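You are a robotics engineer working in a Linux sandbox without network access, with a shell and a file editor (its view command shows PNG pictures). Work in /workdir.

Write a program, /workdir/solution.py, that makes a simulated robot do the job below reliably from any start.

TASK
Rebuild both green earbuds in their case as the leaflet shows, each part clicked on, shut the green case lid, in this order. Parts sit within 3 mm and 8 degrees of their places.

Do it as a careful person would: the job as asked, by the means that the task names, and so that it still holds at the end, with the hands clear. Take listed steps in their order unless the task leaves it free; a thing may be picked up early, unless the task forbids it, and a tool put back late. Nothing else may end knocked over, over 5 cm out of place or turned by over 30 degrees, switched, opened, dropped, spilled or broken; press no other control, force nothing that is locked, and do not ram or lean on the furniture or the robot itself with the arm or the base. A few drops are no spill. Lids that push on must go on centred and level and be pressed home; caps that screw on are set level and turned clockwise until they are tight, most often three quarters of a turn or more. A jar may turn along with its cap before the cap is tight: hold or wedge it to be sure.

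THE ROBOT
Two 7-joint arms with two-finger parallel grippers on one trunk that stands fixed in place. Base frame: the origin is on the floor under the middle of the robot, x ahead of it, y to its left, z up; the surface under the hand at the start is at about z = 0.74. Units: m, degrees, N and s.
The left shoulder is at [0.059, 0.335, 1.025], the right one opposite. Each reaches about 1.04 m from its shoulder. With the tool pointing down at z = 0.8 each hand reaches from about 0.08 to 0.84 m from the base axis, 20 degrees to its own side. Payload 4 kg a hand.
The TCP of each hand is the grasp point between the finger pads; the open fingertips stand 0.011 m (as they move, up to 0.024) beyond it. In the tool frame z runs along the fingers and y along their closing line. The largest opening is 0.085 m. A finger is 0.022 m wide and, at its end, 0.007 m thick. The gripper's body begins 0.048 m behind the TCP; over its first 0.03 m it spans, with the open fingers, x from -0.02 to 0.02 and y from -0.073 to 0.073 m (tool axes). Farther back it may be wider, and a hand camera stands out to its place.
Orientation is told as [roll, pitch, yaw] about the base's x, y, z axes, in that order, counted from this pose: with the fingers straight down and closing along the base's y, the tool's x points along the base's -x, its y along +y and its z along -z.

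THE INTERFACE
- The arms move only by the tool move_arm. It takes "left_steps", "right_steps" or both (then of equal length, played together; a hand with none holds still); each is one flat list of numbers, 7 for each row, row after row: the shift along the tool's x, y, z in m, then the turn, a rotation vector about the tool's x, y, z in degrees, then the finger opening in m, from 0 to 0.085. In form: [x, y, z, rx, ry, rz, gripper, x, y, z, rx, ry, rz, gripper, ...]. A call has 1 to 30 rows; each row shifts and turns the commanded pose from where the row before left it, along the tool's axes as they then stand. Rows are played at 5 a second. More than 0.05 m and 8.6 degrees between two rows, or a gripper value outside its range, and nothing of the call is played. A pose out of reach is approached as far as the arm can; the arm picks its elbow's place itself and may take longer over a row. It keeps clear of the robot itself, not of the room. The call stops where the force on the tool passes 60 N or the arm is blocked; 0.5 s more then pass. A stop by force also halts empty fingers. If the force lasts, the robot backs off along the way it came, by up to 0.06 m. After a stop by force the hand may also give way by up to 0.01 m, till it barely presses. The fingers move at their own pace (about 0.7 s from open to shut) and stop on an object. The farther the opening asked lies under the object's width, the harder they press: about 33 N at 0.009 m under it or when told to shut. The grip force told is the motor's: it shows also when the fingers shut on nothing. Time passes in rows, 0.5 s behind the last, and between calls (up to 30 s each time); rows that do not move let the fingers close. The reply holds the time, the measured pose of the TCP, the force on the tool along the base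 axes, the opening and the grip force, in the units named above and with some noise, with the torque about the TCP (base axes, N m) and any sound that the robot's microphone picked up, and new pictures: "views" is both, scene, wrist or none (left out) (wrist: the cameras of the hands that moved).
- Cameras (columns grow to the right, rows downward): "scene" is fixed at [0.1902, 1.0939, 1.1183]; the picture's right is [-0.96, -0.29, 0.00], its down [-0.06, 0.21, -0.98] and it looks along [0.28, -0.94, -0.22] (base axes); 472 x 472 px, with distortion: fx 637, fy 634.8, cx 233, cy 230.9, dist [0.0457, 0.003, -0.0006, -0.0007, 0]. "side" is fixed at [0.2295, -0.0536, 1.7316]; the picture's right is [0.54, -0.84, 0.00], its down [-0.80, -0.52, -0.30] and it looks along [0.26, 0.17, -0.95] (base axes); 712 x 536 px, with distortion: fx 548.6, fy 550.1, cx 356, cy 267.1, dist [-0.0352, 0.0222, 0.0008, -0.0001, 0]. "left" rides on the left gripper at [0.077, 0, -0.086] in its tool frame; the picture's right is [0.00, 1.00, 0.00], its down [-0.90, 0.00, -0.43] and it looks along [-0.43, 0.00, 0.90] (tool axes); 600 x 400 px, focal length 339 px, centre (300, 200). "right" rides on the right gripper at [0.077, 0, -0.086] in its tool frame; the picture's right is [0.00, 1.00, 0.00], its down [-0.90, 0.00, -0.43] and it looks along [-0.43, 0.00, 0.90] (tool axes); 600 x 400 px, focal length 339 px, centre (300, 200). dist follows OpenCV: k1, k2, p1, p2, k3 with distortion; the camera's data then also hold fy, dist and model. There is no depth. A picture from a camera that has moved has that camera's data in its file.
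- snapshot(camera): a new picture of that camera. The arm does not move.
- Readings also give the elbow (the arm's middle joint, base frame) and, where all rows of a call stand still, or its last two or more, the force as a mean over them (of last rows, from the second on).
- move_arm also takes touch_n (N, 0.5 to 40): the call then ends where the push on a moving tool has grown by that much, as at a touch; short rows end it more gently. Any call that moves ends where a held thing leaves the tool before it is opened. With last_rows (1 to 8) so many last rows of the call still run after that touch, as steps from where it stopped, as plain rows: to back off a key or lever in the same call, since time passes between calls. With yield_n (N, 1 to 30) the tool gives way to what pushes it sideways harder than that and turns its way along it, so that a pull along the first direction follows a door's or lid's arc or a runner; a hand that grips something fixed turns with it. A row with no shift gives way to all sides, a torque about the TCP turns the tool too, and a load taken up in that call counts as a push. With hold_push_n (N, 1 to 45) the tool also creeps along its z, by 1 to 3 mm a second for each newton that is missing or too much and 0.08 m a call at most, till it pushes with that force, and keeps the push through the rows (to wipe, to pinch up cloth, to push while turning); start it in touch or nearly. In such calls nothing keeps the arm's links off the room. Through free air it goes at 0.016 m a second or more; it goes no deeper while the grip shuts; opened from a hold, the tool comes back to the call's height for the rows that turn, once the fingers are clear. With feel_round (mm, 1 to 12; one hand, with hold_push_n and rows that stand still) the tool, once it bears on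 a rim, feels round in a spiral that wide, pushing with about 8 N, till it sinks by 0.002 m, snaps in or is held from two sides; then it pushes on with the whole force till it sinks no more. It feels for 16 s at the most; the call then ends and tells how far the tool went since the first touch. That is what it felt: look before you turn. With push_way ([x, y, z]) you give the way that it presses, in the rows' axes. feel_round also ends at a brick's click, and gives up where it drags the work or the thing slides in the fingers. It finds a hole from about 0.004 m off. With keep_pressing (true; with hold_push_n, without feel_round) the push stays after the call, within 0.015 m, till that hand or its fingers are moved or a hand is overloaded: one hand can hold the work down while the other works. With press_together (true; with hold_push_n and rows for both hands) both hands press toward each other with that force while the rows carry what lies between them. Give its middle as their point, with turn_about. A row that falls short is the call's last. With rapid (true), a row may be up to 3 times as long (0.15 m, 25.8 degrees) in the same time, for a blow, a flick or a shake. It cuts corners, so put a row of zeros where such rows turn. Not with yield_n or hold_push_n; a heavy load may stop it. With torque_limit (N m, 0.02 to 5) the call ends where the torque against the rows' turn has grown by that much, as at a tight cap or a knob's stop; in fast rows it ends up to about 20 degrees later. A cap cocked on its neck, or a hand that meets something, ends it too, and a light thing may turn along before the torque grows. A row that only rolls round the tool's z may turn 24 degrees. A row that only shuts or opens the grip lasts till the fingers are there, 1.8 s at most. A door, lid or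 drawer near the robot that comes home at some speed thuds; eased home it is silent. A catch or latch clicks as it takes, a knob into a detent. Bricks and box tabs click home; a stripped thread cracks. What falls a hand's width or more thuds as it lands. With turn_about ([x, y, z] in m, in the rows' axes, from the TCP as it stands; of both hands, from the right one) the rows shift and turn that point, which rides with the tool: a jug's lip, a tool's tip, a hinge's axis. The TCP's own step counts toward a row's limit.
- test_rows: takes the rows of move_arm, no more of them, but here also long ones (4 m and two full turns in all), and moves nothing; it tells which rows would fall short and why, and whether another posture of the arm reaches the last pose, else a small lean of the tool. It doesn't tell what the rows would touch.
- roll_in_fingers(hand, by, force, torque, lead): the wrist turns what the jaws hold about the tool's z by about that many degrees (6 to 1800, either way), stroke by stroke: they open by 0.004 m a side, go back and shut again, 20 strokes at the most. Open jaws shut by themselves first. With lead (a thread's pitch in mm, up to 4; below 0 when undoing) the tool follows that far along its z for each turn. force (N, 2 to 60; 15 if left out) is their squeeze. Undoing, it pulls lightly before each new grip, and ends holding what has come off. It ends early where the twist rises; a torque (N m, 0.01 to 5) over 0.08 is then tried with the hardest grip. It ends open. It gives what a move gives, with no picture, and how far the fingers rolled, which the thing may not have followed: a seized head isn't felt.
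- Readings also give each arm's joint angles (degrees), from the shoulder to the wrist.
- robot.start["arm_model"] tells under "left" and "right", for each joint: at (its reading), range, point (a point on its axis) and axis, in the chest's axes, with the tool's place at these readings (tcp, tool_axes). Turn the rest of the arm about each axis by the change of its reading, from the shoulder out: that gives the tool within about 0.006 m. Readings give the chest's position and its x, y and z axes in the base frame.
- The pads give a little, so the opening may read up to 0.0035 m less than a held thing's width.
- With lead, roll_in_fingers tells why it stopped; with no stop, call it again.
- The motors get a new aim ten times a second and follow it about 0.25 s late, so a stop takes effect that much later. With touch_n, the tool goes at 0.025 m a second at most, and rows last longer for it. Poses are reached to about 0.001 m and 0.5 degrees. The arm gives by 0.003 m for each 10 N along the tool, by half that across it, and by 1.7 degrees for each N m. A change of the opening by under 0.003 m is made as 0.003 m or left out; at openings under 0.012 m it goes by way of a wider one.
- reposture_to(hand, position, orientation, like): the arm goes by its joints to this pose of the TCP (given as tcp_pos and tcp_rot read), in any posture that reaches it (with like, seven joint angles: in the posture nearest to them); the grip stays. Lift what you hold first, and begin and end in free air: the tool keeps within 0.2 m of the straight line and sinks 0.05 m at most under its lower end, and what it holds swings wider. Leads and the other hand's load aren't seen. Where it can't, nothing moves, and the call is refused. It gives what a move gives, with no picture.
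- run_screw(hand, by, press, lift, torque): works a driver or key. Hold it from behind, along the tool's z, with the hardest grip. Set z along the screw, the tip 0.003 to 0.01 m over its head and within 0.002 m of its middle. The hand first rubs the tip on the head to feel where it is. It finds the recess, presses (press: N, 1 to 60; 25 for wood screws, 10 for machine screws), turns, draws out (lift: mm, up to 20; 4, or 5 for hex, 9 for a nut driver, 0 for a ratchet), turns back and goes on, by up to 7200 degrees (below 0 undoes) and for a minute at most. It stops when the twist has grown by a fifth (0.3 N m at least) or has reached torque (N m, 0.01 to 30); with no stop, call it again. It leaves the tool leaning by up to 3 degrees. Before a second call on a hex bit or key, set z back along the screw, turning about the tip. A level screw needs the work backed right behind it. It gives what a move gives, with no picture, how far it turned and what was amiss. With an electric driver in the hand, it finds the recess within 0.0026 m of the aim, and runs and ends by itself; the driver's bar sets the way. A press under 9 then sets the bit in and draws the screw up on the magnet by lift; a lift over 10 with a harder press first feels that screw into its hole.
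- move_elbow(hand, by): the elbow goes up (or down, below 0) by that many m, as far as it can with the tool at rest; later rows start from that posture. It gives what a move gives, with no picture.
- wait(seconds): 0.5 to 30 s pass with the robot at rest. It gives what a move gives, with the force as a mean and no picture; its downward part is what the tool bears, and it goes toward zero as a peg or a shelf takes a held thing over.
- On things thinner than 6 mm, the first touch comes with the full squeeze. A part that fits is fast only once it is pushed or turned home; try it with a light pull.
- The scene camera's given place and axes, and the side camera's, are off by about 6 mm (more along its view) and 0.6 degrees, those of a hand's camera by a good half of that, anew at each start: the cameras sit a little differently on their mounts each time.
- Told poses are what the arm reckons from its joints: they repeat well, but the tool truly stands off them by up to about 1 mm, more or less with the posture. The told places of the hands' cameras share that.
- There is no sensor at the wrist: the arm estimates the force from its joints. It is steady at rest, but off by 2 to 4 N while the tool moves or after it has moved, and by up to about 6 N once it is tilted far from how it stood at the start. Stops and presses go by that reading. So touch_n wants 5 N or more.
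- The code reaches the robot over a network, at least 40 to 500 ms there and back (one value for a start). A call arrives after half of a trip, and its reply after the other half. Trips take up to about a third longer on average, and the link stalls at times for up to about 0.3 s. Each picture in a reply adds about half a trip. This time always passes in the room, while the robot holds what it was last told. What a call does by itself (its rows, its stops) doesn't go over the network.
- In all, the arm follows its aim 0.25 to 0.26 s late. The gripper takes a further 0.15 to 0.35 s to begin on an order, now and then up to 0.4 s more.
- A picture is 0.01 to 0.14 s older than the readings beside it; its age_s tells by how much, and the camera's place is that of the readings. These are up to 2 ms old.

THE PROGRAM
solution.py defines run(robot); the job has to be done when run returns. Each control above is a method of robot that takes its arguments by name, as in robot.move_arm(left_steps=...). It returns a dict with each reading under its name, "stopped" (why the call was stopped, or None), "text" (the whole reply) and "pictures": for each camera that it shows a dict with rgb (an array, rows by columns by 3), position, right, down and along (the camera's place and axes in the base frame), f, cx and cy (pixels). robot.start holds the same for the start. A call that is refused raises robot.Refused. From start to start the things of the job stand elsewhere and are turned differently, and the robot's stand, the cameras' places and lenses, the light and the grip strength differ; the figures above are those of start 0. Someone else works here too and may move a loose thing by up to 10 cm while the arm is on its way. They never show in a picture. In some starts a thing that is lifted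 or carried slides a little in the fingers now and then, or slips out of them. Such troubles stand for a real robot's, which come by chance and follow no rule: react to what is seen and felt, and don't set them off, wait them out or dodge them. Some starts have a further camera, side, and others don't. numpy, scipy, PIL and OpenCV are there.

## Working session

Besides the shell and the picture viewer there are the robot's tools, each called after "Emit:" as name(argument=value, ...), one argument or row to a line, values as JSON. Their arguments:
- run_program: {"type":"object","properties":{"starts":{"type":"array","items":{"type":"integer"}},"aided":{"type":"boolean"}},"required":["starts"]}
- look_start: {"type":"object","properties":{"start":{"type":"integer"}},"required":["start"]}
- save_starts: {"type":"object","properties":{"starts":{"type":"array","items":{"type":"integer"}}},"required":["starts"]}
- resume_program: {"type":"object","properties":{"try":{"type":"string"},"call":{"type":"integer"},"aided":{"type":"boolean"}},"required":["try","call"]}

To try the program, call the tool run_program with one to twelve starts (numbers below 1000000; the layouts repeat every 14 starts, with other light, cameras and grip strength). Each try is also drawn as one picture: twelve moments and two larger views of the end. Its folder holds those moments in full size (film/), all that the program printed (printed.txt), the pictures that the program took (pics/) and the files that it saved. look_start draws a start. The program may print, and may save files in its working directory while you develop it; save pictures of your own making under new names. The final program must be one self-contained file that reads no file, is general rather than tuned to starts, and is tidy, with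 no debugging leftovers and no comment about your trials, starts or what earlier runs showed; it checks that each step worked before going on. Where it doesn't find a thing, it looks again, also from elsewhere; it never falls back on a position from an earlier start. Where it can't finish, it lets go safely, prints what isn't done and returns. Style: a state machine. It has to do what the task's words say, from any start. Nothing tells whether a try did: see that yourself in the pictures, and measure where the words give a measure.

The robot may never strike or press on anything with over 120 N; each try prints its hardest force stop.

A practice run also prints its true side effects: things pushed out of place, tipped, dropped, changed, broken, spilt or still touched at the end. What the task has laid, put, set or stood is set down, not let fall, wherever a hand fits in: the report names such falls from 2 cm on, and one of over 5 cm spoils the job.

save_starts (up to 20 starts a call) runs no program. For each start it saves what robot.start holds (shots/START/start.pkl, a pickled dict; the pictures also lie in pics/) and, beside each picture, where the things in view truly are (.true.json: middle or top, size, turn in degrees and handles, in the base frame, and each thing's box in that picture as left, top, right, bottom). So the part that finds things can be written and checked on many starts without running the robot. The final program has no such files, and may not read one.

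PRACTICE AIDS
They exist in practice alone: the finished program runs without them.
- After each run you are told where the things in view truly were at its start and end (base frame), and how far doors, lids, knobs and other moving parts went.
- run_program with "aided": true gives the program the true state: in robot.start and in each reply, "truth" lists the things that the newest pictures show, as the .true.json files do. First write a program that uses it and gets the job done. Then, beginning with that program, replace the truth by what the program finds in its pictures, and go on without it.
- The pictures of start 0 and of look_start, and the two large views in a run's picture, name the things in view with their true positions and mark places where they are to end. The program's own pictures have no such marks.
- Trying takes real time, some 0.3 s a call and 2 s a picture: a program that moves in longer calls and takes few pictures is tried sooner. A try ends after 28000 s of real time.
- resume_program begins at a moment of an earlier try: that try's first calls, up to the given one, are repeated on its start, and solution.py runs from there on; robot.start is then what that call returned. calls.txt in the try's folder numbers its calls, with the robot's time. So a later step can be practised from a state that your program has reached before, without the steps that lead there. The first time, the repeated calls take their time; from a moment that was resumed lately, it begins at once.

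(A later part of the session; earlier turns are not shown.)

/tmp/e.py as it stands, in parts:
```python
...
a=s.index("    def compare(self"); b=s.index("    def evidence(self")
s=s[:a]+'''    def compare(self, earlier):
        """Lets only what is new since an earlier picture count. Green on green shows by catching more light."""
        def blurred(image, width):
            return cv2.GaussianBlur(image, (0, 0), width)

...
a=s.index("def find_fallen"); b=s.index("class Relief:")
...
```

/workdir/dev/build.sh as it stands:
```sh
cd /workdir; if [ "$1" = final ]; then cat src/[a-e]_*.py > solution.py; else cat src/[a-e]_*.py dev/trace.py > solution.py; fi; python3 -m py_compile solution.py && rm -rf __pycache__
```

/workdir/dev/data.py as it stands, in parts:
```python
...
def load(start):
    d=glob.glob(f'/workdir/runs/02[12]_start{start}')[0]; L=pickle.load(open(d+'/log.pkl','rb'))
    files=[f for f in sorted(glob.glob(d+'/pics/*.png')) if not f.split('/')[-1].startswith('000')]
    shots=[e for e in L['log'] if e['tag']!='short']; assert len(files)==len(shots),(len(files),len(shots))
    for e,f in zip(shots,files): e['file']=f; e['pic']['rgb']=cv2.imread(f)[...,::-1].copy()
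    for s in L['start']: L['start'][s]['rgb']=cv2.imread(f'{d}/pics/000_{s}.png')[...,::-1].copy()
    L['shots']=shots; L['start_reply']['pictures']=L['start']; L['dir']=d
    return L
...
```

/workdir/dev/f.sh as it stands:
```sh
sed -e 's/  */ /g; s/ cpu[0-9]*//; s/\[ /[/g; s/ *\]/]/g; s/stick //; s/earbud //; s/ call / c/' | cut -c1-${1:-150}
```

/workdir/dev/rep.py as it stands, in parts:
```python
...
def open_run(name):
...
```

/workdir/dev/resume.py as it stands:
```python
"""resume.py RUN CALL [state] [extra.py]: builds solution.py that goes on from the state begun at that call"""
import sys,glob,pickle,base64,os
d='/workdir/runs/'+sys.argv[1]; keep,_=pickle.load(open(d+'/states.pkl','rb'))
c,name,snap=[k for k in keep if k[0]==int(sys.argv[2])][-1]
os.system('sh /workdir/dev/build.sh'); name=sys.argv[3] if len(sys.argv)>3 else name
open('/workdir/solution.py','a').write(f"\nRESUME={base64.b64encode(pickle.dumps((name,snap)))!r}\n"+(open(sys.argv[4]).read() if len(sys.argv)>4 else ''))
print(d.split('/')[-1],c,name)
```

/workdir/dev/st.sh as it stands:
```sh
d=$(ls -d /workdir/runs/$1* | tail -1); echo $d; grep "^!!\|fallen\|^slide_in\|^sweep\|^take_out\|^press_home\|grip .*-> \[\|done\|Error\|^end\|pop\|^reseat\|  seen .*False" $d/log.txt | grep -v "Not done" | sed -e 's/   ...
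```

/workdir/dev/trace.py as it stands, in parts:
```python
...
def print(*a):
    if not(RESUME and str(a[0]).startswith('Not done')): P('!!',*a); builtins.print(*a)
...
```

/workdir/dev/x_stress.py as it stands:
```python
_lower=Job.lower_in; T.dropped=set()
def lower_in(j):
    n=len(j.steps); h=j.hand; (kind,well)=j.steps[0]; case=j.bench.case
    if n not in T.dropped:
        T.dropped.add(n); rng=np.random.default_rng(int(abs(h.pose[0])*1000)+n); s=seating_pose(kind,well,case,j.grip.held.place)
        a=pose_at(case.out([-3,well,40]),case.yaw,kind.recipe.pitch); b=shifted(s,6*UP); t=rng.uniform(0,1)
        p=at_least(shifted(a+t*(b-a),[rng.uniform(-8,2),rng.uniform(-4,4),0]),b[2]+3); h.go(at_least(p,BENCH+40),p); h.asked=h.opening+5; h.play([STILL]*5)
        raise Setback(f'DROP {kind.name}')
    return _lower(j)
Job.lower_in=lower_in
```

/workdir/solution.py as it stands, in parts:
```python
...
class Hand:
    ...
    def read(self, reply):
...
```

```bash
cd /workdir && python3 - <<'E'
import pickle
keep,_=pickle.load(open('runs/063_start123/states.pkl','rb'))
print([(c,n) for c,n,_ in keep if c>850][:30])
E
cat dev/trace.py | head -120
```

```text
[(856, 'plan'), (857, 'grasp'), (873, 'bring'), (879, 'insert'), (904, 'let_go'), (909, 'confirm'), (910, 'record_case'), (922, 'choose'), (922, 'study'), (936, 'plan'), (937, 'grasp'), (947, 'set_down'), (956, 'study'), (969, 'plan'), (970, 'grasp'), (991, 'bring'), (997, 'insert'), (999, 'recover'), (1002, 'inspect'), (1014, 'survey'), (1048, 'choose'), (1048, 'survey'), (1122, 'choose'), (1122, 'survey'), (1196, 'choose'), (1196, 'survey'), (1270, 'choose'), (1270, 'finish')]


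# ---- development tracing (not part of the final program)
import functools, pickle, time, traceback, builtins
SHORT={'earbud body':BODY,'stick battery':BATTERY,'stem board':BOARD,'stem lid':STEM_LID,'earbud speaker':SPEAKER,'earbud dome':DOME,'soft ear tip':EAR_TIP}
class T: limit=4000; log=None; job=None; pics=0; calls=0; keep=[]
def P(*a): builtins.print(*a,file=T.log,flush=True)
def print(*a):
    if not(RESUME and str(a[0]).startswith('Not done')): P('!!',*a); builtins.print(*a)
def rel(p): return np.round(np.asarray(p)[:3]-T.job.bench.mat.out(CASE_ON_MAT),1) if T.job.bench else np.round(p,1)
def ps(p): return f'{rel(p)} y{p[3]:.0f} p{p[4]:.0f}'
def truth_near(point,kind=None):
    c=[t for t in T.job.hand.reply.get('truth',[]) if t['name'] in SHORT and (kind is None or SHORT[t['name']] is kind)]
    if not c: return ''
    t=min(c,key=lambda t:np.linalg.norm(1000*np.array(t['centre'])-point)); return f"| true {t['name'][-7:]} {rel(1000*np.array(t['centre']))} y{t['yaw']} T{t['tilt']}"
def pt(p): return f'{p.kind.name} {rel(middle_of(p))} y{p.frame.yaw:.0f} t{p.frame.tilt:.0f} s{p.score:.0f} m{p.match:.2f}'
def after(owner,name,show):
    f=getattr(owner,name) if owner else globals()[name]
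    @functools.wraps(f)
    def g(*a,**k):
        r=f(*a,**k); show(r,*a,**k); return r
    setattr(owner,name,g) if owner else globals().__setitem__(name,g)
def hs(h): return f"{ps(h.pose)} f{h.push:.1f} o{h.opening:.1f} g{h.squeeze:.0f} {h.reply.get('heard') or ''}"
after(Hand,'read',lambda r,h,reply:reply.get('heard') and T.job and P('      heard',reply['heard'],'call',T.calls,ps(h.pose),f'f{h.push:.1f}'))
after(Hand,'take_usual_posture',lambda r,h,p:P('    posture',h.reply[h.side+'_joint angles'],h.pose.round()))
def _pic(r,h): T.pics+=1
after(Hand,'picture',_pic)
after(Hand,'touch',lambda r,h,d:(setattr(T,'mark',T.calls),P('    touch',hs(h))))
after(Hand,'drag',lambda r,h,d:P('    drag',hs(h)))
after(Hand,'press',lambda r,h,d:P('    press',hs(h),'<snap>'*max(h.clicks,0)+'<POP>'*(h.clicks<0)))
after(Hand,'dab',lambda r,h,d:T.calls>T.mark and P('    dab',r,T.calls-T.mark,hs(h)))
after(Hand,'jaws',lambda r,h,o:o<60 and h.pose[2]<775 and P(f'    jaws {o:.1f}',hs(h)))
after(None,'examine',lambda r,*a:P('    seen',pt(r[0]),r[1],len(a[1]),f'pic{T.pics}',truth_near(middle_of(r[0]))))
after(None,'find_fallen',lambda r,*a:(P('    fallen',pt(r),f'pic{T.pics}',truth_near(middle_of(r),r.kind)),T.fits.append(('drop',plain((a[0],[s for _,s in T.job.records],a[1],T.job.bench)),T.job.hand.reply.get('truth')))))
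after(None,'fit_shifted',lambda r,*a:P('    shifted',f'm{r.match:.2f} s{r.score:.0f}',(r.frame.place-a[0].frame.place)[:2].round(2),f'pic{T.pics}'))
after(None,'slide_in_fingers',lambda r,*a:P('    inhand',np.round(r,2),f'pic{T.pics}',truth_near(a[0].tool.place,a[1]),rel(a[0].tool.carrying(a[2]).out(a[1].middle))))
after(None,'find_parts',lambda r,*a:P('    found','; '.join(f"{p.kind.name[-5:]}{rel(middle_of(p))[:2].round().astype(int)}{p.match:.1f}" for p in r)))
after(None,'fit_outline',lambda r,*a:P('    outline',rel(r[0].place)[:2],f'{r[0].yaw:.1f} {r[1]:.2f} pic{T.pics}'))
after(Job,'begin',lambda r,j,g,rl:P('    grip',g.hand.side,ps(g.pose),f'o{g.opening:.1f} sq{g.squeeze:.1f} floor {g.floor} held',g.held.place.round(1),'->',rl is not None and ps(rl)))
def _state(name):
    f=getattr(Job,name)
    @functools.wraps(f)
    def g(j):
        if name not in('choose','plan','confirm','let_go','record_case'): P(f"{name} {j.hand.side[0]} {j.steps[0][0].name if j.steps else ''} call {T.calls} t{j.hand.reply['time']:.0f} cpu{time.process_time():.0f}")
        if name=='confirm' and 'truth' in j.robot.start: j.hand.picture(); k,w=j.steps[0]; P('    done',f'pic{T.pics}',truth_near(j.bench.case.out([k.seat[0],w,k.seat[1]]),k))
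        T.keep.append((T.calls,name,snapshot(j)))
        return f(j)
    setattr(Job,name,g)
for _n in [n for n in 'wake find_mat calibrate survey choose study plan grasp set_down bring insert press_home confirm shut_lid recover finish take_out reseat put_aside let_go record_case inspect slide_in sweep'.split() if hasattr(Job,n)]: _state(_n)
def plain(o):
    if isinstance(o,Kind): return ('@Kind',o.name)
    if isinstance(o,Hand): return ('@Hand',o.side)
    if isinstance(o,Relief): return ('@Relief',o.corner,T.reliefs.setdefault(id(o),(o,cv2.imencode('.png',np.round(o.widened[0]-BENCH).astype(np.uint8))[1].tobytes()))[1])
    if isinstance(o,Bench): return ('@Bench',{k:plain(getattr(o,k)) for k in('mat','case','clutter','loose','built')})
    if isinstance(o,Shot): return ('@Shot',o.n,plain(o.tool),plain(o.lens),o.opening)
    if hasattr(o,'_fields'): return ('@'+type(o).__name__,*map(plain,o))
    if isinstance(o,(list,tuple)): return type(o)(map(plain,o))
    if isinstance(o,dict): return {plain(k):plain(v) for k,v in o.items()}
    return o
T.reliefs={}; T.fits=[]
def snapshot(j): return plain(({k:v for k,v in j.__dict__.items() if k not in('robot','hands','chance','wake','records')},[{k:getattr(h,k) for k in('asked','sunk','clicks','lens_place','lens_axes','told_lens_axes')} for h in j.hands]))
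def _shot(r,s,*a): s.n=T.pics; T.shot=s
after(Shot,'__init__',_shot)
after(None,'examine',lambda r,*a:T.fits.append(('examine',plain((a,r)),T.job.hand.reply.get('truth'))))
after(None,'find_parts',lambda r,*a:T.fits.append(('find',plain((a,r)),None)))
after(None,'fit_shifted',lambda r,*a:T.fits.append(('shifted',plain(((a[0],T.shot,T.job.bench),r)),T.job.hand.reply.get('truth'))))
after(None,'slide_in_fingers',lambda r,*a:T.fits.append(('inhand',plain(((*a,T.job.bench),r)),T.job.hand.reply.get('truth'))))
def unplain(o,H,shot=None):
    u=lambda x:unplain(x,H,shot)
    if isinstance(o,tuple) and o and isinstance(o[0],str) and o[0][:1]=='@':
        t=o[0][1:]
        if t=='Kind': return {k.name:k for k in LEAFLET_ORDER}[o[1]]
        if t=='Hand': return H[o[1]=='right']
        if t=='Relief': return Relief(o[1],BENCH+cv2.imdecode(np.frombuffer(o[2],np.uint8),0))
        if t=='Bench': d=u(o[1]); b=Bench(d['mat']); b.__dict__.update(d); return b
        if t=='Shot': return shot(*map(u,o[1:]))
        return globals()[t](*map(u,o[1:]))
    if isinstance(o,(list,tuple)): return type(o)(map(u,o))
    if isinstance(o,dict): return {u(k):u(v) for k,v in o.items()}
    return o
RESUME=None
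def resumed(robot):
    import base64; name,(attrs,hands)=pickle.loads(base64.b64decode(RESUME)); j=Job.__new__(Job); j.robot=robot; j.chance=np.random.default_rng(1); j.pressed=j.doubtful=False; j.failed_grips=[]; j.states=0; j.records=[]; j.recorder=None; j.hands=[]
    for side,d in zip(('left','right'),hands):
        h=Hand.__new__(Hand); h.robot,h.side,h.sign=robot,side,1 if side=='left' else -1; h.shoulder=SHOULDER*[1,h.sign,1]; h.clicks=0; h.__dict__.update(d); h.read(LAST); j.hands.append(h)
    j.__dict__.update(unplain(attrs,j.hands)); j.part=next((p for p in (j.bench.loose if j.bench and j.part else []) if np.allclose(p.frame.place,j.part.frame.place)),j.part); first=getattr(j,name); j.wake=lambda:first; return j
class Counted:
    def __init__(s,r): s.r=r
    def __getattr__(s,n):
        f=getattr(s.r,n)
        if n in('start','Refused'): return f
        def g(*a,**k):
            T.calls+=1
            if T.calls>T.limit or T.pics>T.limit/7: raise RuntimeError('harness limit')
            return f(*a,**k)
        return g
def run(robot):
    np.set_printoptions(suppress=True,linewidth=200); T.log=open('log.txt','w'); global LAST
    if RESUME: LAST=robot.start if 'left_tcp_pos' in robot.start else robot.wait(seconds=0.5)
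    T.job=resumed(Counted(robot)) if RESUME else Job(Counted(robot))
    try: T.job.run()
    except Exception: print(traceback.format_exc()[-1500:])
    pickle.dump((T.keep,T.fits),open('states.pkl','wb'))
    P('end call',T.calls,'cpu',round(time.process_time()),'pics',T.pics)
```

```bash
cd /workdir && (cat dev/x_stress.py; echo "T.limit=4000; T.dropped={14,13,12,11,10,9,8,7}") > /tmp/x.py && python3 dev/resume.py 063_start123 910 record_case /tmp/x.py; python3 -m py_compile solution.py && rm -rf __pycache__
```

```text
063_start123 910 record_case
```

Emit:
resume_program(
  try="runs/063_start123",
  call=910,
  aided=true,
)

```text
start 123: the program ran to its end; ended at 3094 s after 1409 calls; force stops 0; side effects: none; picture: runs/064_start123/film.png
truly, at the start (base frame, m): earbud body middle [0.445, 0.135, 0.745], turned -36.0 degrees; earbud body middle [0.666, -0.088, 0.742], turned -85.0 degrees; stick battery middle [0.597, 0.094, 0.746], turned -54.0 degrees; stem board middle [0.522, 0.059, 0.745], turned -94.0 degrees; stem lid middle [0.57, 0.044, 0.749], turned -95.0 degrees; earbud speaker middle [0.483, -0.097, 0.747], turned -98.0 degrees; earbud dome middle [0.448, -0.149, 0.749], turned 17.0 degrees; soft ear tip middle [0.463, 0.22, 0.744], turned 115.0 degrees; stick battery middle [0.521, -0.082, 0.746], turned -91.0 degrees; stem board middle [0.528, -0.148, 0.749], turned -81.0 degrees; stem lid middle [0.572, -0.124, 0.747], turned -69.0 degrees; earbud speaker middle [0.666, -0.197, 0.743], turned 35.0 degrees; earbud dome middle [0.378, -0.172, 0.747], turned -53.0 degrees; soft ear tip middle [0.485, 0.072, 0.748], turned -163.0 degrees; green case lid middle [0.611, -0.02, 0.777], turned to 106.0 degrees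 (shut 0.0, open 106.0); purple wide plug middle [0.531, -0.368, 0.744], turned -90.0 degrees
truly, at the end (base frame, m): earbud body middle [0.559, -0.006, 0.751], turned 178.0 degrees; earbud body middle [0.56, -0.033, 0.751], turned -178.0 degrees; stick battery middle [0.569, -0.033, 0.753], turned 2.0 degrees; stem board middle [0.569, -0.033, 0.756], turned -180.0 degrees; stem lid middle [0.568, -0.006, 0.756], turned 178.0 degrees; earbud speaker middle [0.546, -0.006, 0.755], turned -61.0 degrees; earbud dome middle [0.546, -0.006, 0.761], turned -31.0 degrees; soft ear tip middle [0.463, 0.22, 0.744], turned 115.0 degrees; stick battery middle [0.569, -0.006, 0.753], turned 178.0 degrees; stem board middle [0.569, -0.006, 0.756], turned -2.0 degrees; stem lid middle [0.569, -0.033, 0.756], turned -178.0 degrees; earbud speaker middle [0.546, -0.034, 0.754], turned -146.0 degrees; earbud dome middle [0.547, -0.034, 0.761], turned 77.0 degrees; soft ear tip middle [0.537, -0.02, 0.753], turned 90.0 degrees; green case lid middle [0.611, -0.02, 0.777], turned to 106.0 degrees (shut 0.0, open 106.0); purple lead middle [0.42, -0.394, 0.742]
truly, parts that move: green case lid turns from 0 (shut) to 106 (open) degrees: 106 at the start, 105.3 to 106 on the way, 106 at the end
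insert: DROP speaker
grasp: the fingers missed the speaker
grasp: the fingers missed the speaker
grasp: the fingers missed the speaker
insert: DROP speaker
insert: DROP dome
insert: DROP dome
insert: DROP ear tip
grasp: the fingers missed the ear tip
sweep: the fingers cannot get at the ear tip
sweep: the fingers cannot get at the ear tip
sweep: the fingers cannot get at the ear tip
sweep: the fingers cannot get at the ear tip
sweep: the fingers cannot get at the ear tip
sweep: the fingers cannot get at the ear tip
sweep: the fingers cannot get at the ear tip
sweep: the fingers cannot get at the ear tip
sweep: the fingers cannot get at the ear tip
sweep: the fingers cannot get at the ear tip
sweep: the fingers cannot get at the ear tip
sweep: the fingers cannot get at the ear tip
sweep: the fingers cannot get at the ear tip
sweep: the fingers cannot get at the ear tip
```

```bash
cd /workdir && sh dev/st.sh 064 2>&1 | sh dev/f.sh 160 | grep -v "cannot get at" | head -90; cd dev; python3 - <<'E'
from rep import *
keep,fits,u,H=open_run('064_start123')
print(len([f for f in fits if f[0]=='drop']))
E
```

```text
/workdir/runs/064_start123
 seen lid [12 64 9] y85 t2 s196 m09 False 3 |[12 63 9] y-95 T0
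 grip right [11 64 5] y-5 p0 o32 floor None > y-90 p0
 done |[11 13 16] y-179 T0
!! insert: DROP speaker
 fallen speaker [-9 15 17] y100 t16 s72 |[-8 16 17] y-81 T24
 grip right [-7 18 19] y-121 p0 o20 floor None > y0 p-12
!! grasp: the fingers missed the speaker
 fallen speaker [-9 15 17] y116 t13 s70 |[-8 15 16] y-82 T21
 grip right [-5 20 21] y-127 p22 o19 floor None > y0 p0
!! grasp: the fingers missed the speaker
 fallen speaker [-9 15 17] y-129 t16 s71 |[-8 15 16] y-82 T20
 grip right [-5 20 26] y-131 p56 o19 floor None > y0 p35
!! grasp: the fingers missed the speaker
 fallen speaker [-7 17 17] y89 t15 s79 |[-7 17 17] y-84 T21
sweep r speaker c247
 fallen speaker [-12 13 16] y99 t9 s60 |[-12 13 15] y-57 T0
press_home r speaker c279
 done |[-10 13 15] y-58 T0
!! insert: DROP speaker
 fallen speaker [-39 3 8] y114 t170 s40 |[-40 3 10] y113 T90
 seen speaker [-40 3 10] y-67 t90 s29 m05 False 3 |[-40 3 10] y113 T90
 grip right [-47 0 8] y-157 p12 o19 floor None > y0 p-44
 done |[-10 -14 14] y-147 T0
!! insert: DROP dome
 fallen dome [-20 -3 17] y2 t115 s60 |[-20 -4 17] y-3 T114
 grip right [-19 7 24] y-96 p62 o25 floor None > y0 p-12
 done |[-9 -13 21] y75 T0
 seen dome [-109 -129 9] y-3 t19 s219 m08 False 3 |[-109 -129 9] y17 T20
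 grip right [-106 -129 4] y-179 p12 o25 floor None > y0 p0
!! insert: DROP dome
 fallen dome [-1 12 24] y44 t3 s102 |[-1 11 25] y-164 T4
 grip right [-2 11 19] y-135 p0 o25 floor None > y0 p0
 done |[-9 13 21] y-29 T0
!! insert: DROP ear tip
 fallen ear tip [-9 0 22] y-87 t15 s77 |[-9 -0 19] y78 T162
sweep r ear tip c844
 fallen ear tip [-14 -0 20] y-68 t18 s69 |[-12 -0 16] y77 T171
sweep r ear tip c875
 fallen ear tip [-17 0 19] y-97 t8 s77 |[-16 -0 15] y79 T156
 grip right [-17 7 26] y-90 p48 o19 floor None > y-60 p48
!! grasp: the fingers missed the ear tip
 fallen ear tip [-21 -0 16] y-105 t20 s85 |[-19 -0 14] y89 T126
sweep r ear tip c930
 fallen ear tip [-21 0 15] y100 t23 s85 |[-19 -0 14] y95 T121
sweep r ear tip c959
 fallen ear tip [-21 -0 16] y104 t23 s83 |[-19 -0 14] y95 T121
sweep r ear tip c974
 fallen ear tip [-21 -0 13] y177 t4 s73 |[-21 -0 13] y90 T0
sweep r ear tip c1004
 fallen ear tip [-21 0 13] y17 t2 s73 |[-21 -0 13] y90 T0
sweep r ear tip c1019
 fallen ear tip [-21 -0 13] y171 t2 s74 |[-21 -0 13] y90 T0
sweep r ear tip c1034
 fallen ear tip [-21 0 13] y151 t2 s74 |[-21 -0 13] y90 T0
sweep r ear tip c1063
 fallen ear tip [-21 -0 13] y163 t0 s74 |[-21 -0 13] y90 T0
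sweep r ear tip c1091
 fallen ear tip [-21 0 13] y19 t3 s72 |[-21 -0 13] y90 T0
sweep r ear tip c1106
 fallen ear tip [-20 0 13] y-168 t6 s74 |[-20 -0 13] y90 T0
sweep r ear tip c1134
 fallen ear tip [-20 -0 13] y157 t2 s75 |[-20 -0 13] y90 T0
sweep r ear tip c1149
 fallen ear tip [-20 0 13] y59 t7 s74 |[-20 -0 13] y90 T0
sweep r ear tip c1164
 fallen ear tip [-20 -0 13] y-104 t4 s73 |[-20 -0 13] y90 T0
sweep r ear tip c1179
 fallen ear tip [-20 -0 13] y-18 t6 s73 |[-20 -0 13] y90 T0
sweep r ear tip c1194
 fallen ear tip [-20 0 13] y166 t6 s73 |[-20 -0 13] y90 T0
sweep r ear tip c1209
 fallen ear tip [-21 -0 13] y171 t2 s74 |[-21 -0 13] y90 T2
sweep r ear tip c1239
 fallen ear tip [-21 -0 13] y-10 t5 s76 |[-21 -0 13] y90 T2
sweep r ear tip c1254
 fallen ear tip [-21 0 13] y168 t2 s75 |[-21 -0 13] y90 T2
sweep r ear tip c1269
 fallen ear tip [-21 -0 13] y173 t2 s74 |[-21 -0 13] y90 T2
sweep r ear tip c1284
 fallen ear tip [-21 -0 13] y172 t3 s73 |[-21 -0 13] y90 T0
sweep r ear tip c1313
 fallen ear tip [-20 0 13] y60 t3 s74 |[-20 -0 13] y90 T0
sweep r ear tip c1345
 fallen ear tip [-20 0 13] y92 t3 s73 |[-20 -0 13] y90 T0
sweep r ear tip c1360
 fallen ear tip [-21 0 13] y-177 t3 s73 |[-20 -0 13] y90 T0
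sweep r ear tip c1375
 fallen ear tip [-20 0 13] y-179 t1 s74 |[-20 -0 13] y90 T0
end c1409 95s 187
35
```

```bash
cd /workdir && sh dev/build.sh final && python3 - <<'E'
import ast,re,collections
s=open('solution.py').read(); t=ast.parse(s)
words=collections.Counter(re.findall(r'[A-Za-z_]\w*',s))
names=set()
for n in ast.walk(t):
    if isinstance(n,(ast.FunctionDef,ast.ClassDef)): names.add(n.name)
    if isinstance(n,ast.Name) and isinstance(n.ctx,ast.Store): names.add(n.id)
    if isinstance(n,ast.Attribute) and isinstance(n.ctx,ast.Store): names.add(n.attr)
    if isinstance(n,ast.alias): names.add(n.asname or n.name)
    if isinstance(n,ast.arg): names.add(n.arg)
print([n for n in names if words[n]<2])
for f in ast.walk(t):
    if isinstance(f,ast.FunctionDef):
        st={n.id for n in ast.walk(f) if isinstance(n,ast.Name) and isinstance(n.ctx,ast.Store)}|{a.arg for a in f.args.args}
        ld={n.id for n in ast.walk(f) if isinstance(n,ast.Name) and isinstance(n.ctx,ast.Load)}
        if st-ld-{'_','self'}: print(f.name,st-ld-{'_','self'})
L=s.split('\n'); print(len(L),[sum(len(l)>n for l in L) for n in (100,110,120,125,130)])
for i,l in enumerate(L):
    if len(l)>120: print(i+1,len(l),l.strip()[:60])
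E
```

```text
[]
1856 [189, 96, 39, 20, 9]
386 123 return solid((0, 0), [(0, 0, DARK), (2.6, 0, PALE), (5.3, 0,
470 131 rim = [raised(rounded_outline(CASE_SIZE - 2 * inset, CASE_CO
578 122 self.blind = [self.hidden | lid | unsure for unsure in (case
611 122 layers = [np.clip(2 * coverage(self.even[window], core[windo
646 122 found = steps[peak] + 0.25 * np.clip((before - after) / np.m
853 127 return [fit_lying(kind, views, middles, floor, roll) for kin
883 131 return sorted(parts, key=lambda part: sum(np.linalg.norm(mid
902 133 fits = [likeliest(fit for fit in fits if fit.kind is lying.k
904 123 leaning = [fit_free(fit, views, floor) for fit in fits] + [f
918 122 middles = chance.choice(grid, count, p=odds / odds.sum()) + 
919 146 angles = np.c_[chance.choice(kind.rolls + (0, 180 * (kind is
994 124 places = np.dstack([*(np.indices(Relief.SHAPE) + self.clutte
998 134 layers = sampled(np.dstack([~(shot.hidden | cut), ~large, sh
1008 123 self.clutter = Relief(self.clutter.corner, BENCH + ~free * n
1040 130 for start, half_width, inner, outer in ((0, PAD_HALF, width 
1058 126 corners = case.out([(-80, 0, 0), (-80, 95, 0), (-80, -95, 0)
1064 133 legs[key] = all((hand.reaches(pose) or np.linalg.norm((pose 
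1071 129 first, last = next((pose for pose in firsts if is_clear(reli
1105 128 options.append((distance / 50 + abs(yaw) / 50 - pitch / 12 +
1150 129 room = [margin for margin in (1, 2, 4) if np.all(relief.unde
1163 121 yaws = np.degrees(np.arctan2(lean[1], lean[0])) + np.array([
1165 121 holds = [(part.frame.yaw + turn + twist, kind.handle, twist)
1195 140 return [option for yaw, handle, twist in holds_on(part) for 
1221 142 inside = [np.minimum(-seen[..., 2], PAD_HALF - np.abs(seen[.
1222 122 depth, cover = np.minimum(*[side.max(1) for side in inside])
1231 132 yield worths[i] - flaw, Grip(hand, pose, opening, squeeze, t
1235 123 """Strokes in which the shut fingers bear on the part alone 
1241 128 for yaw, along, across in product(hand.own_yaw(case.yaw + np
1259 123 cost = np.hypot(x - GATE[0], y) / 100 + 1.2 * (floor == BENC
1267 130 for x, y in sorted(product(range(-110, -39, 5), range(-150, 
1463 127 if hand.sign * (place[1] - self.bench.case.place[1]) > 0 and
1472 124 poses = {hand: [lens_over(hand, place, relief) for place in 
1473 124 self.recorder = min(self.hands, key=lambda hand: (sum(pose i
1549 124 options.sort(key=lambda option: 0.5 * (option[1].hand is not
1697 124 hand.go(at_least(hand.pose, BENCH + CARRY + 2), at_least(pos
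1772 121 shots = [self.look(kind.mark == GREEN).compare(record) for p
1793 125 start, end = (pose_at(frame.out([HEAD_X - STEM_X, 0, BODY.si
1806 126 spots = release_poses(hand, self.part.kind, grip.held, grip.
1829 126 """Presses on the topmost built parts, the nearest to the la
```

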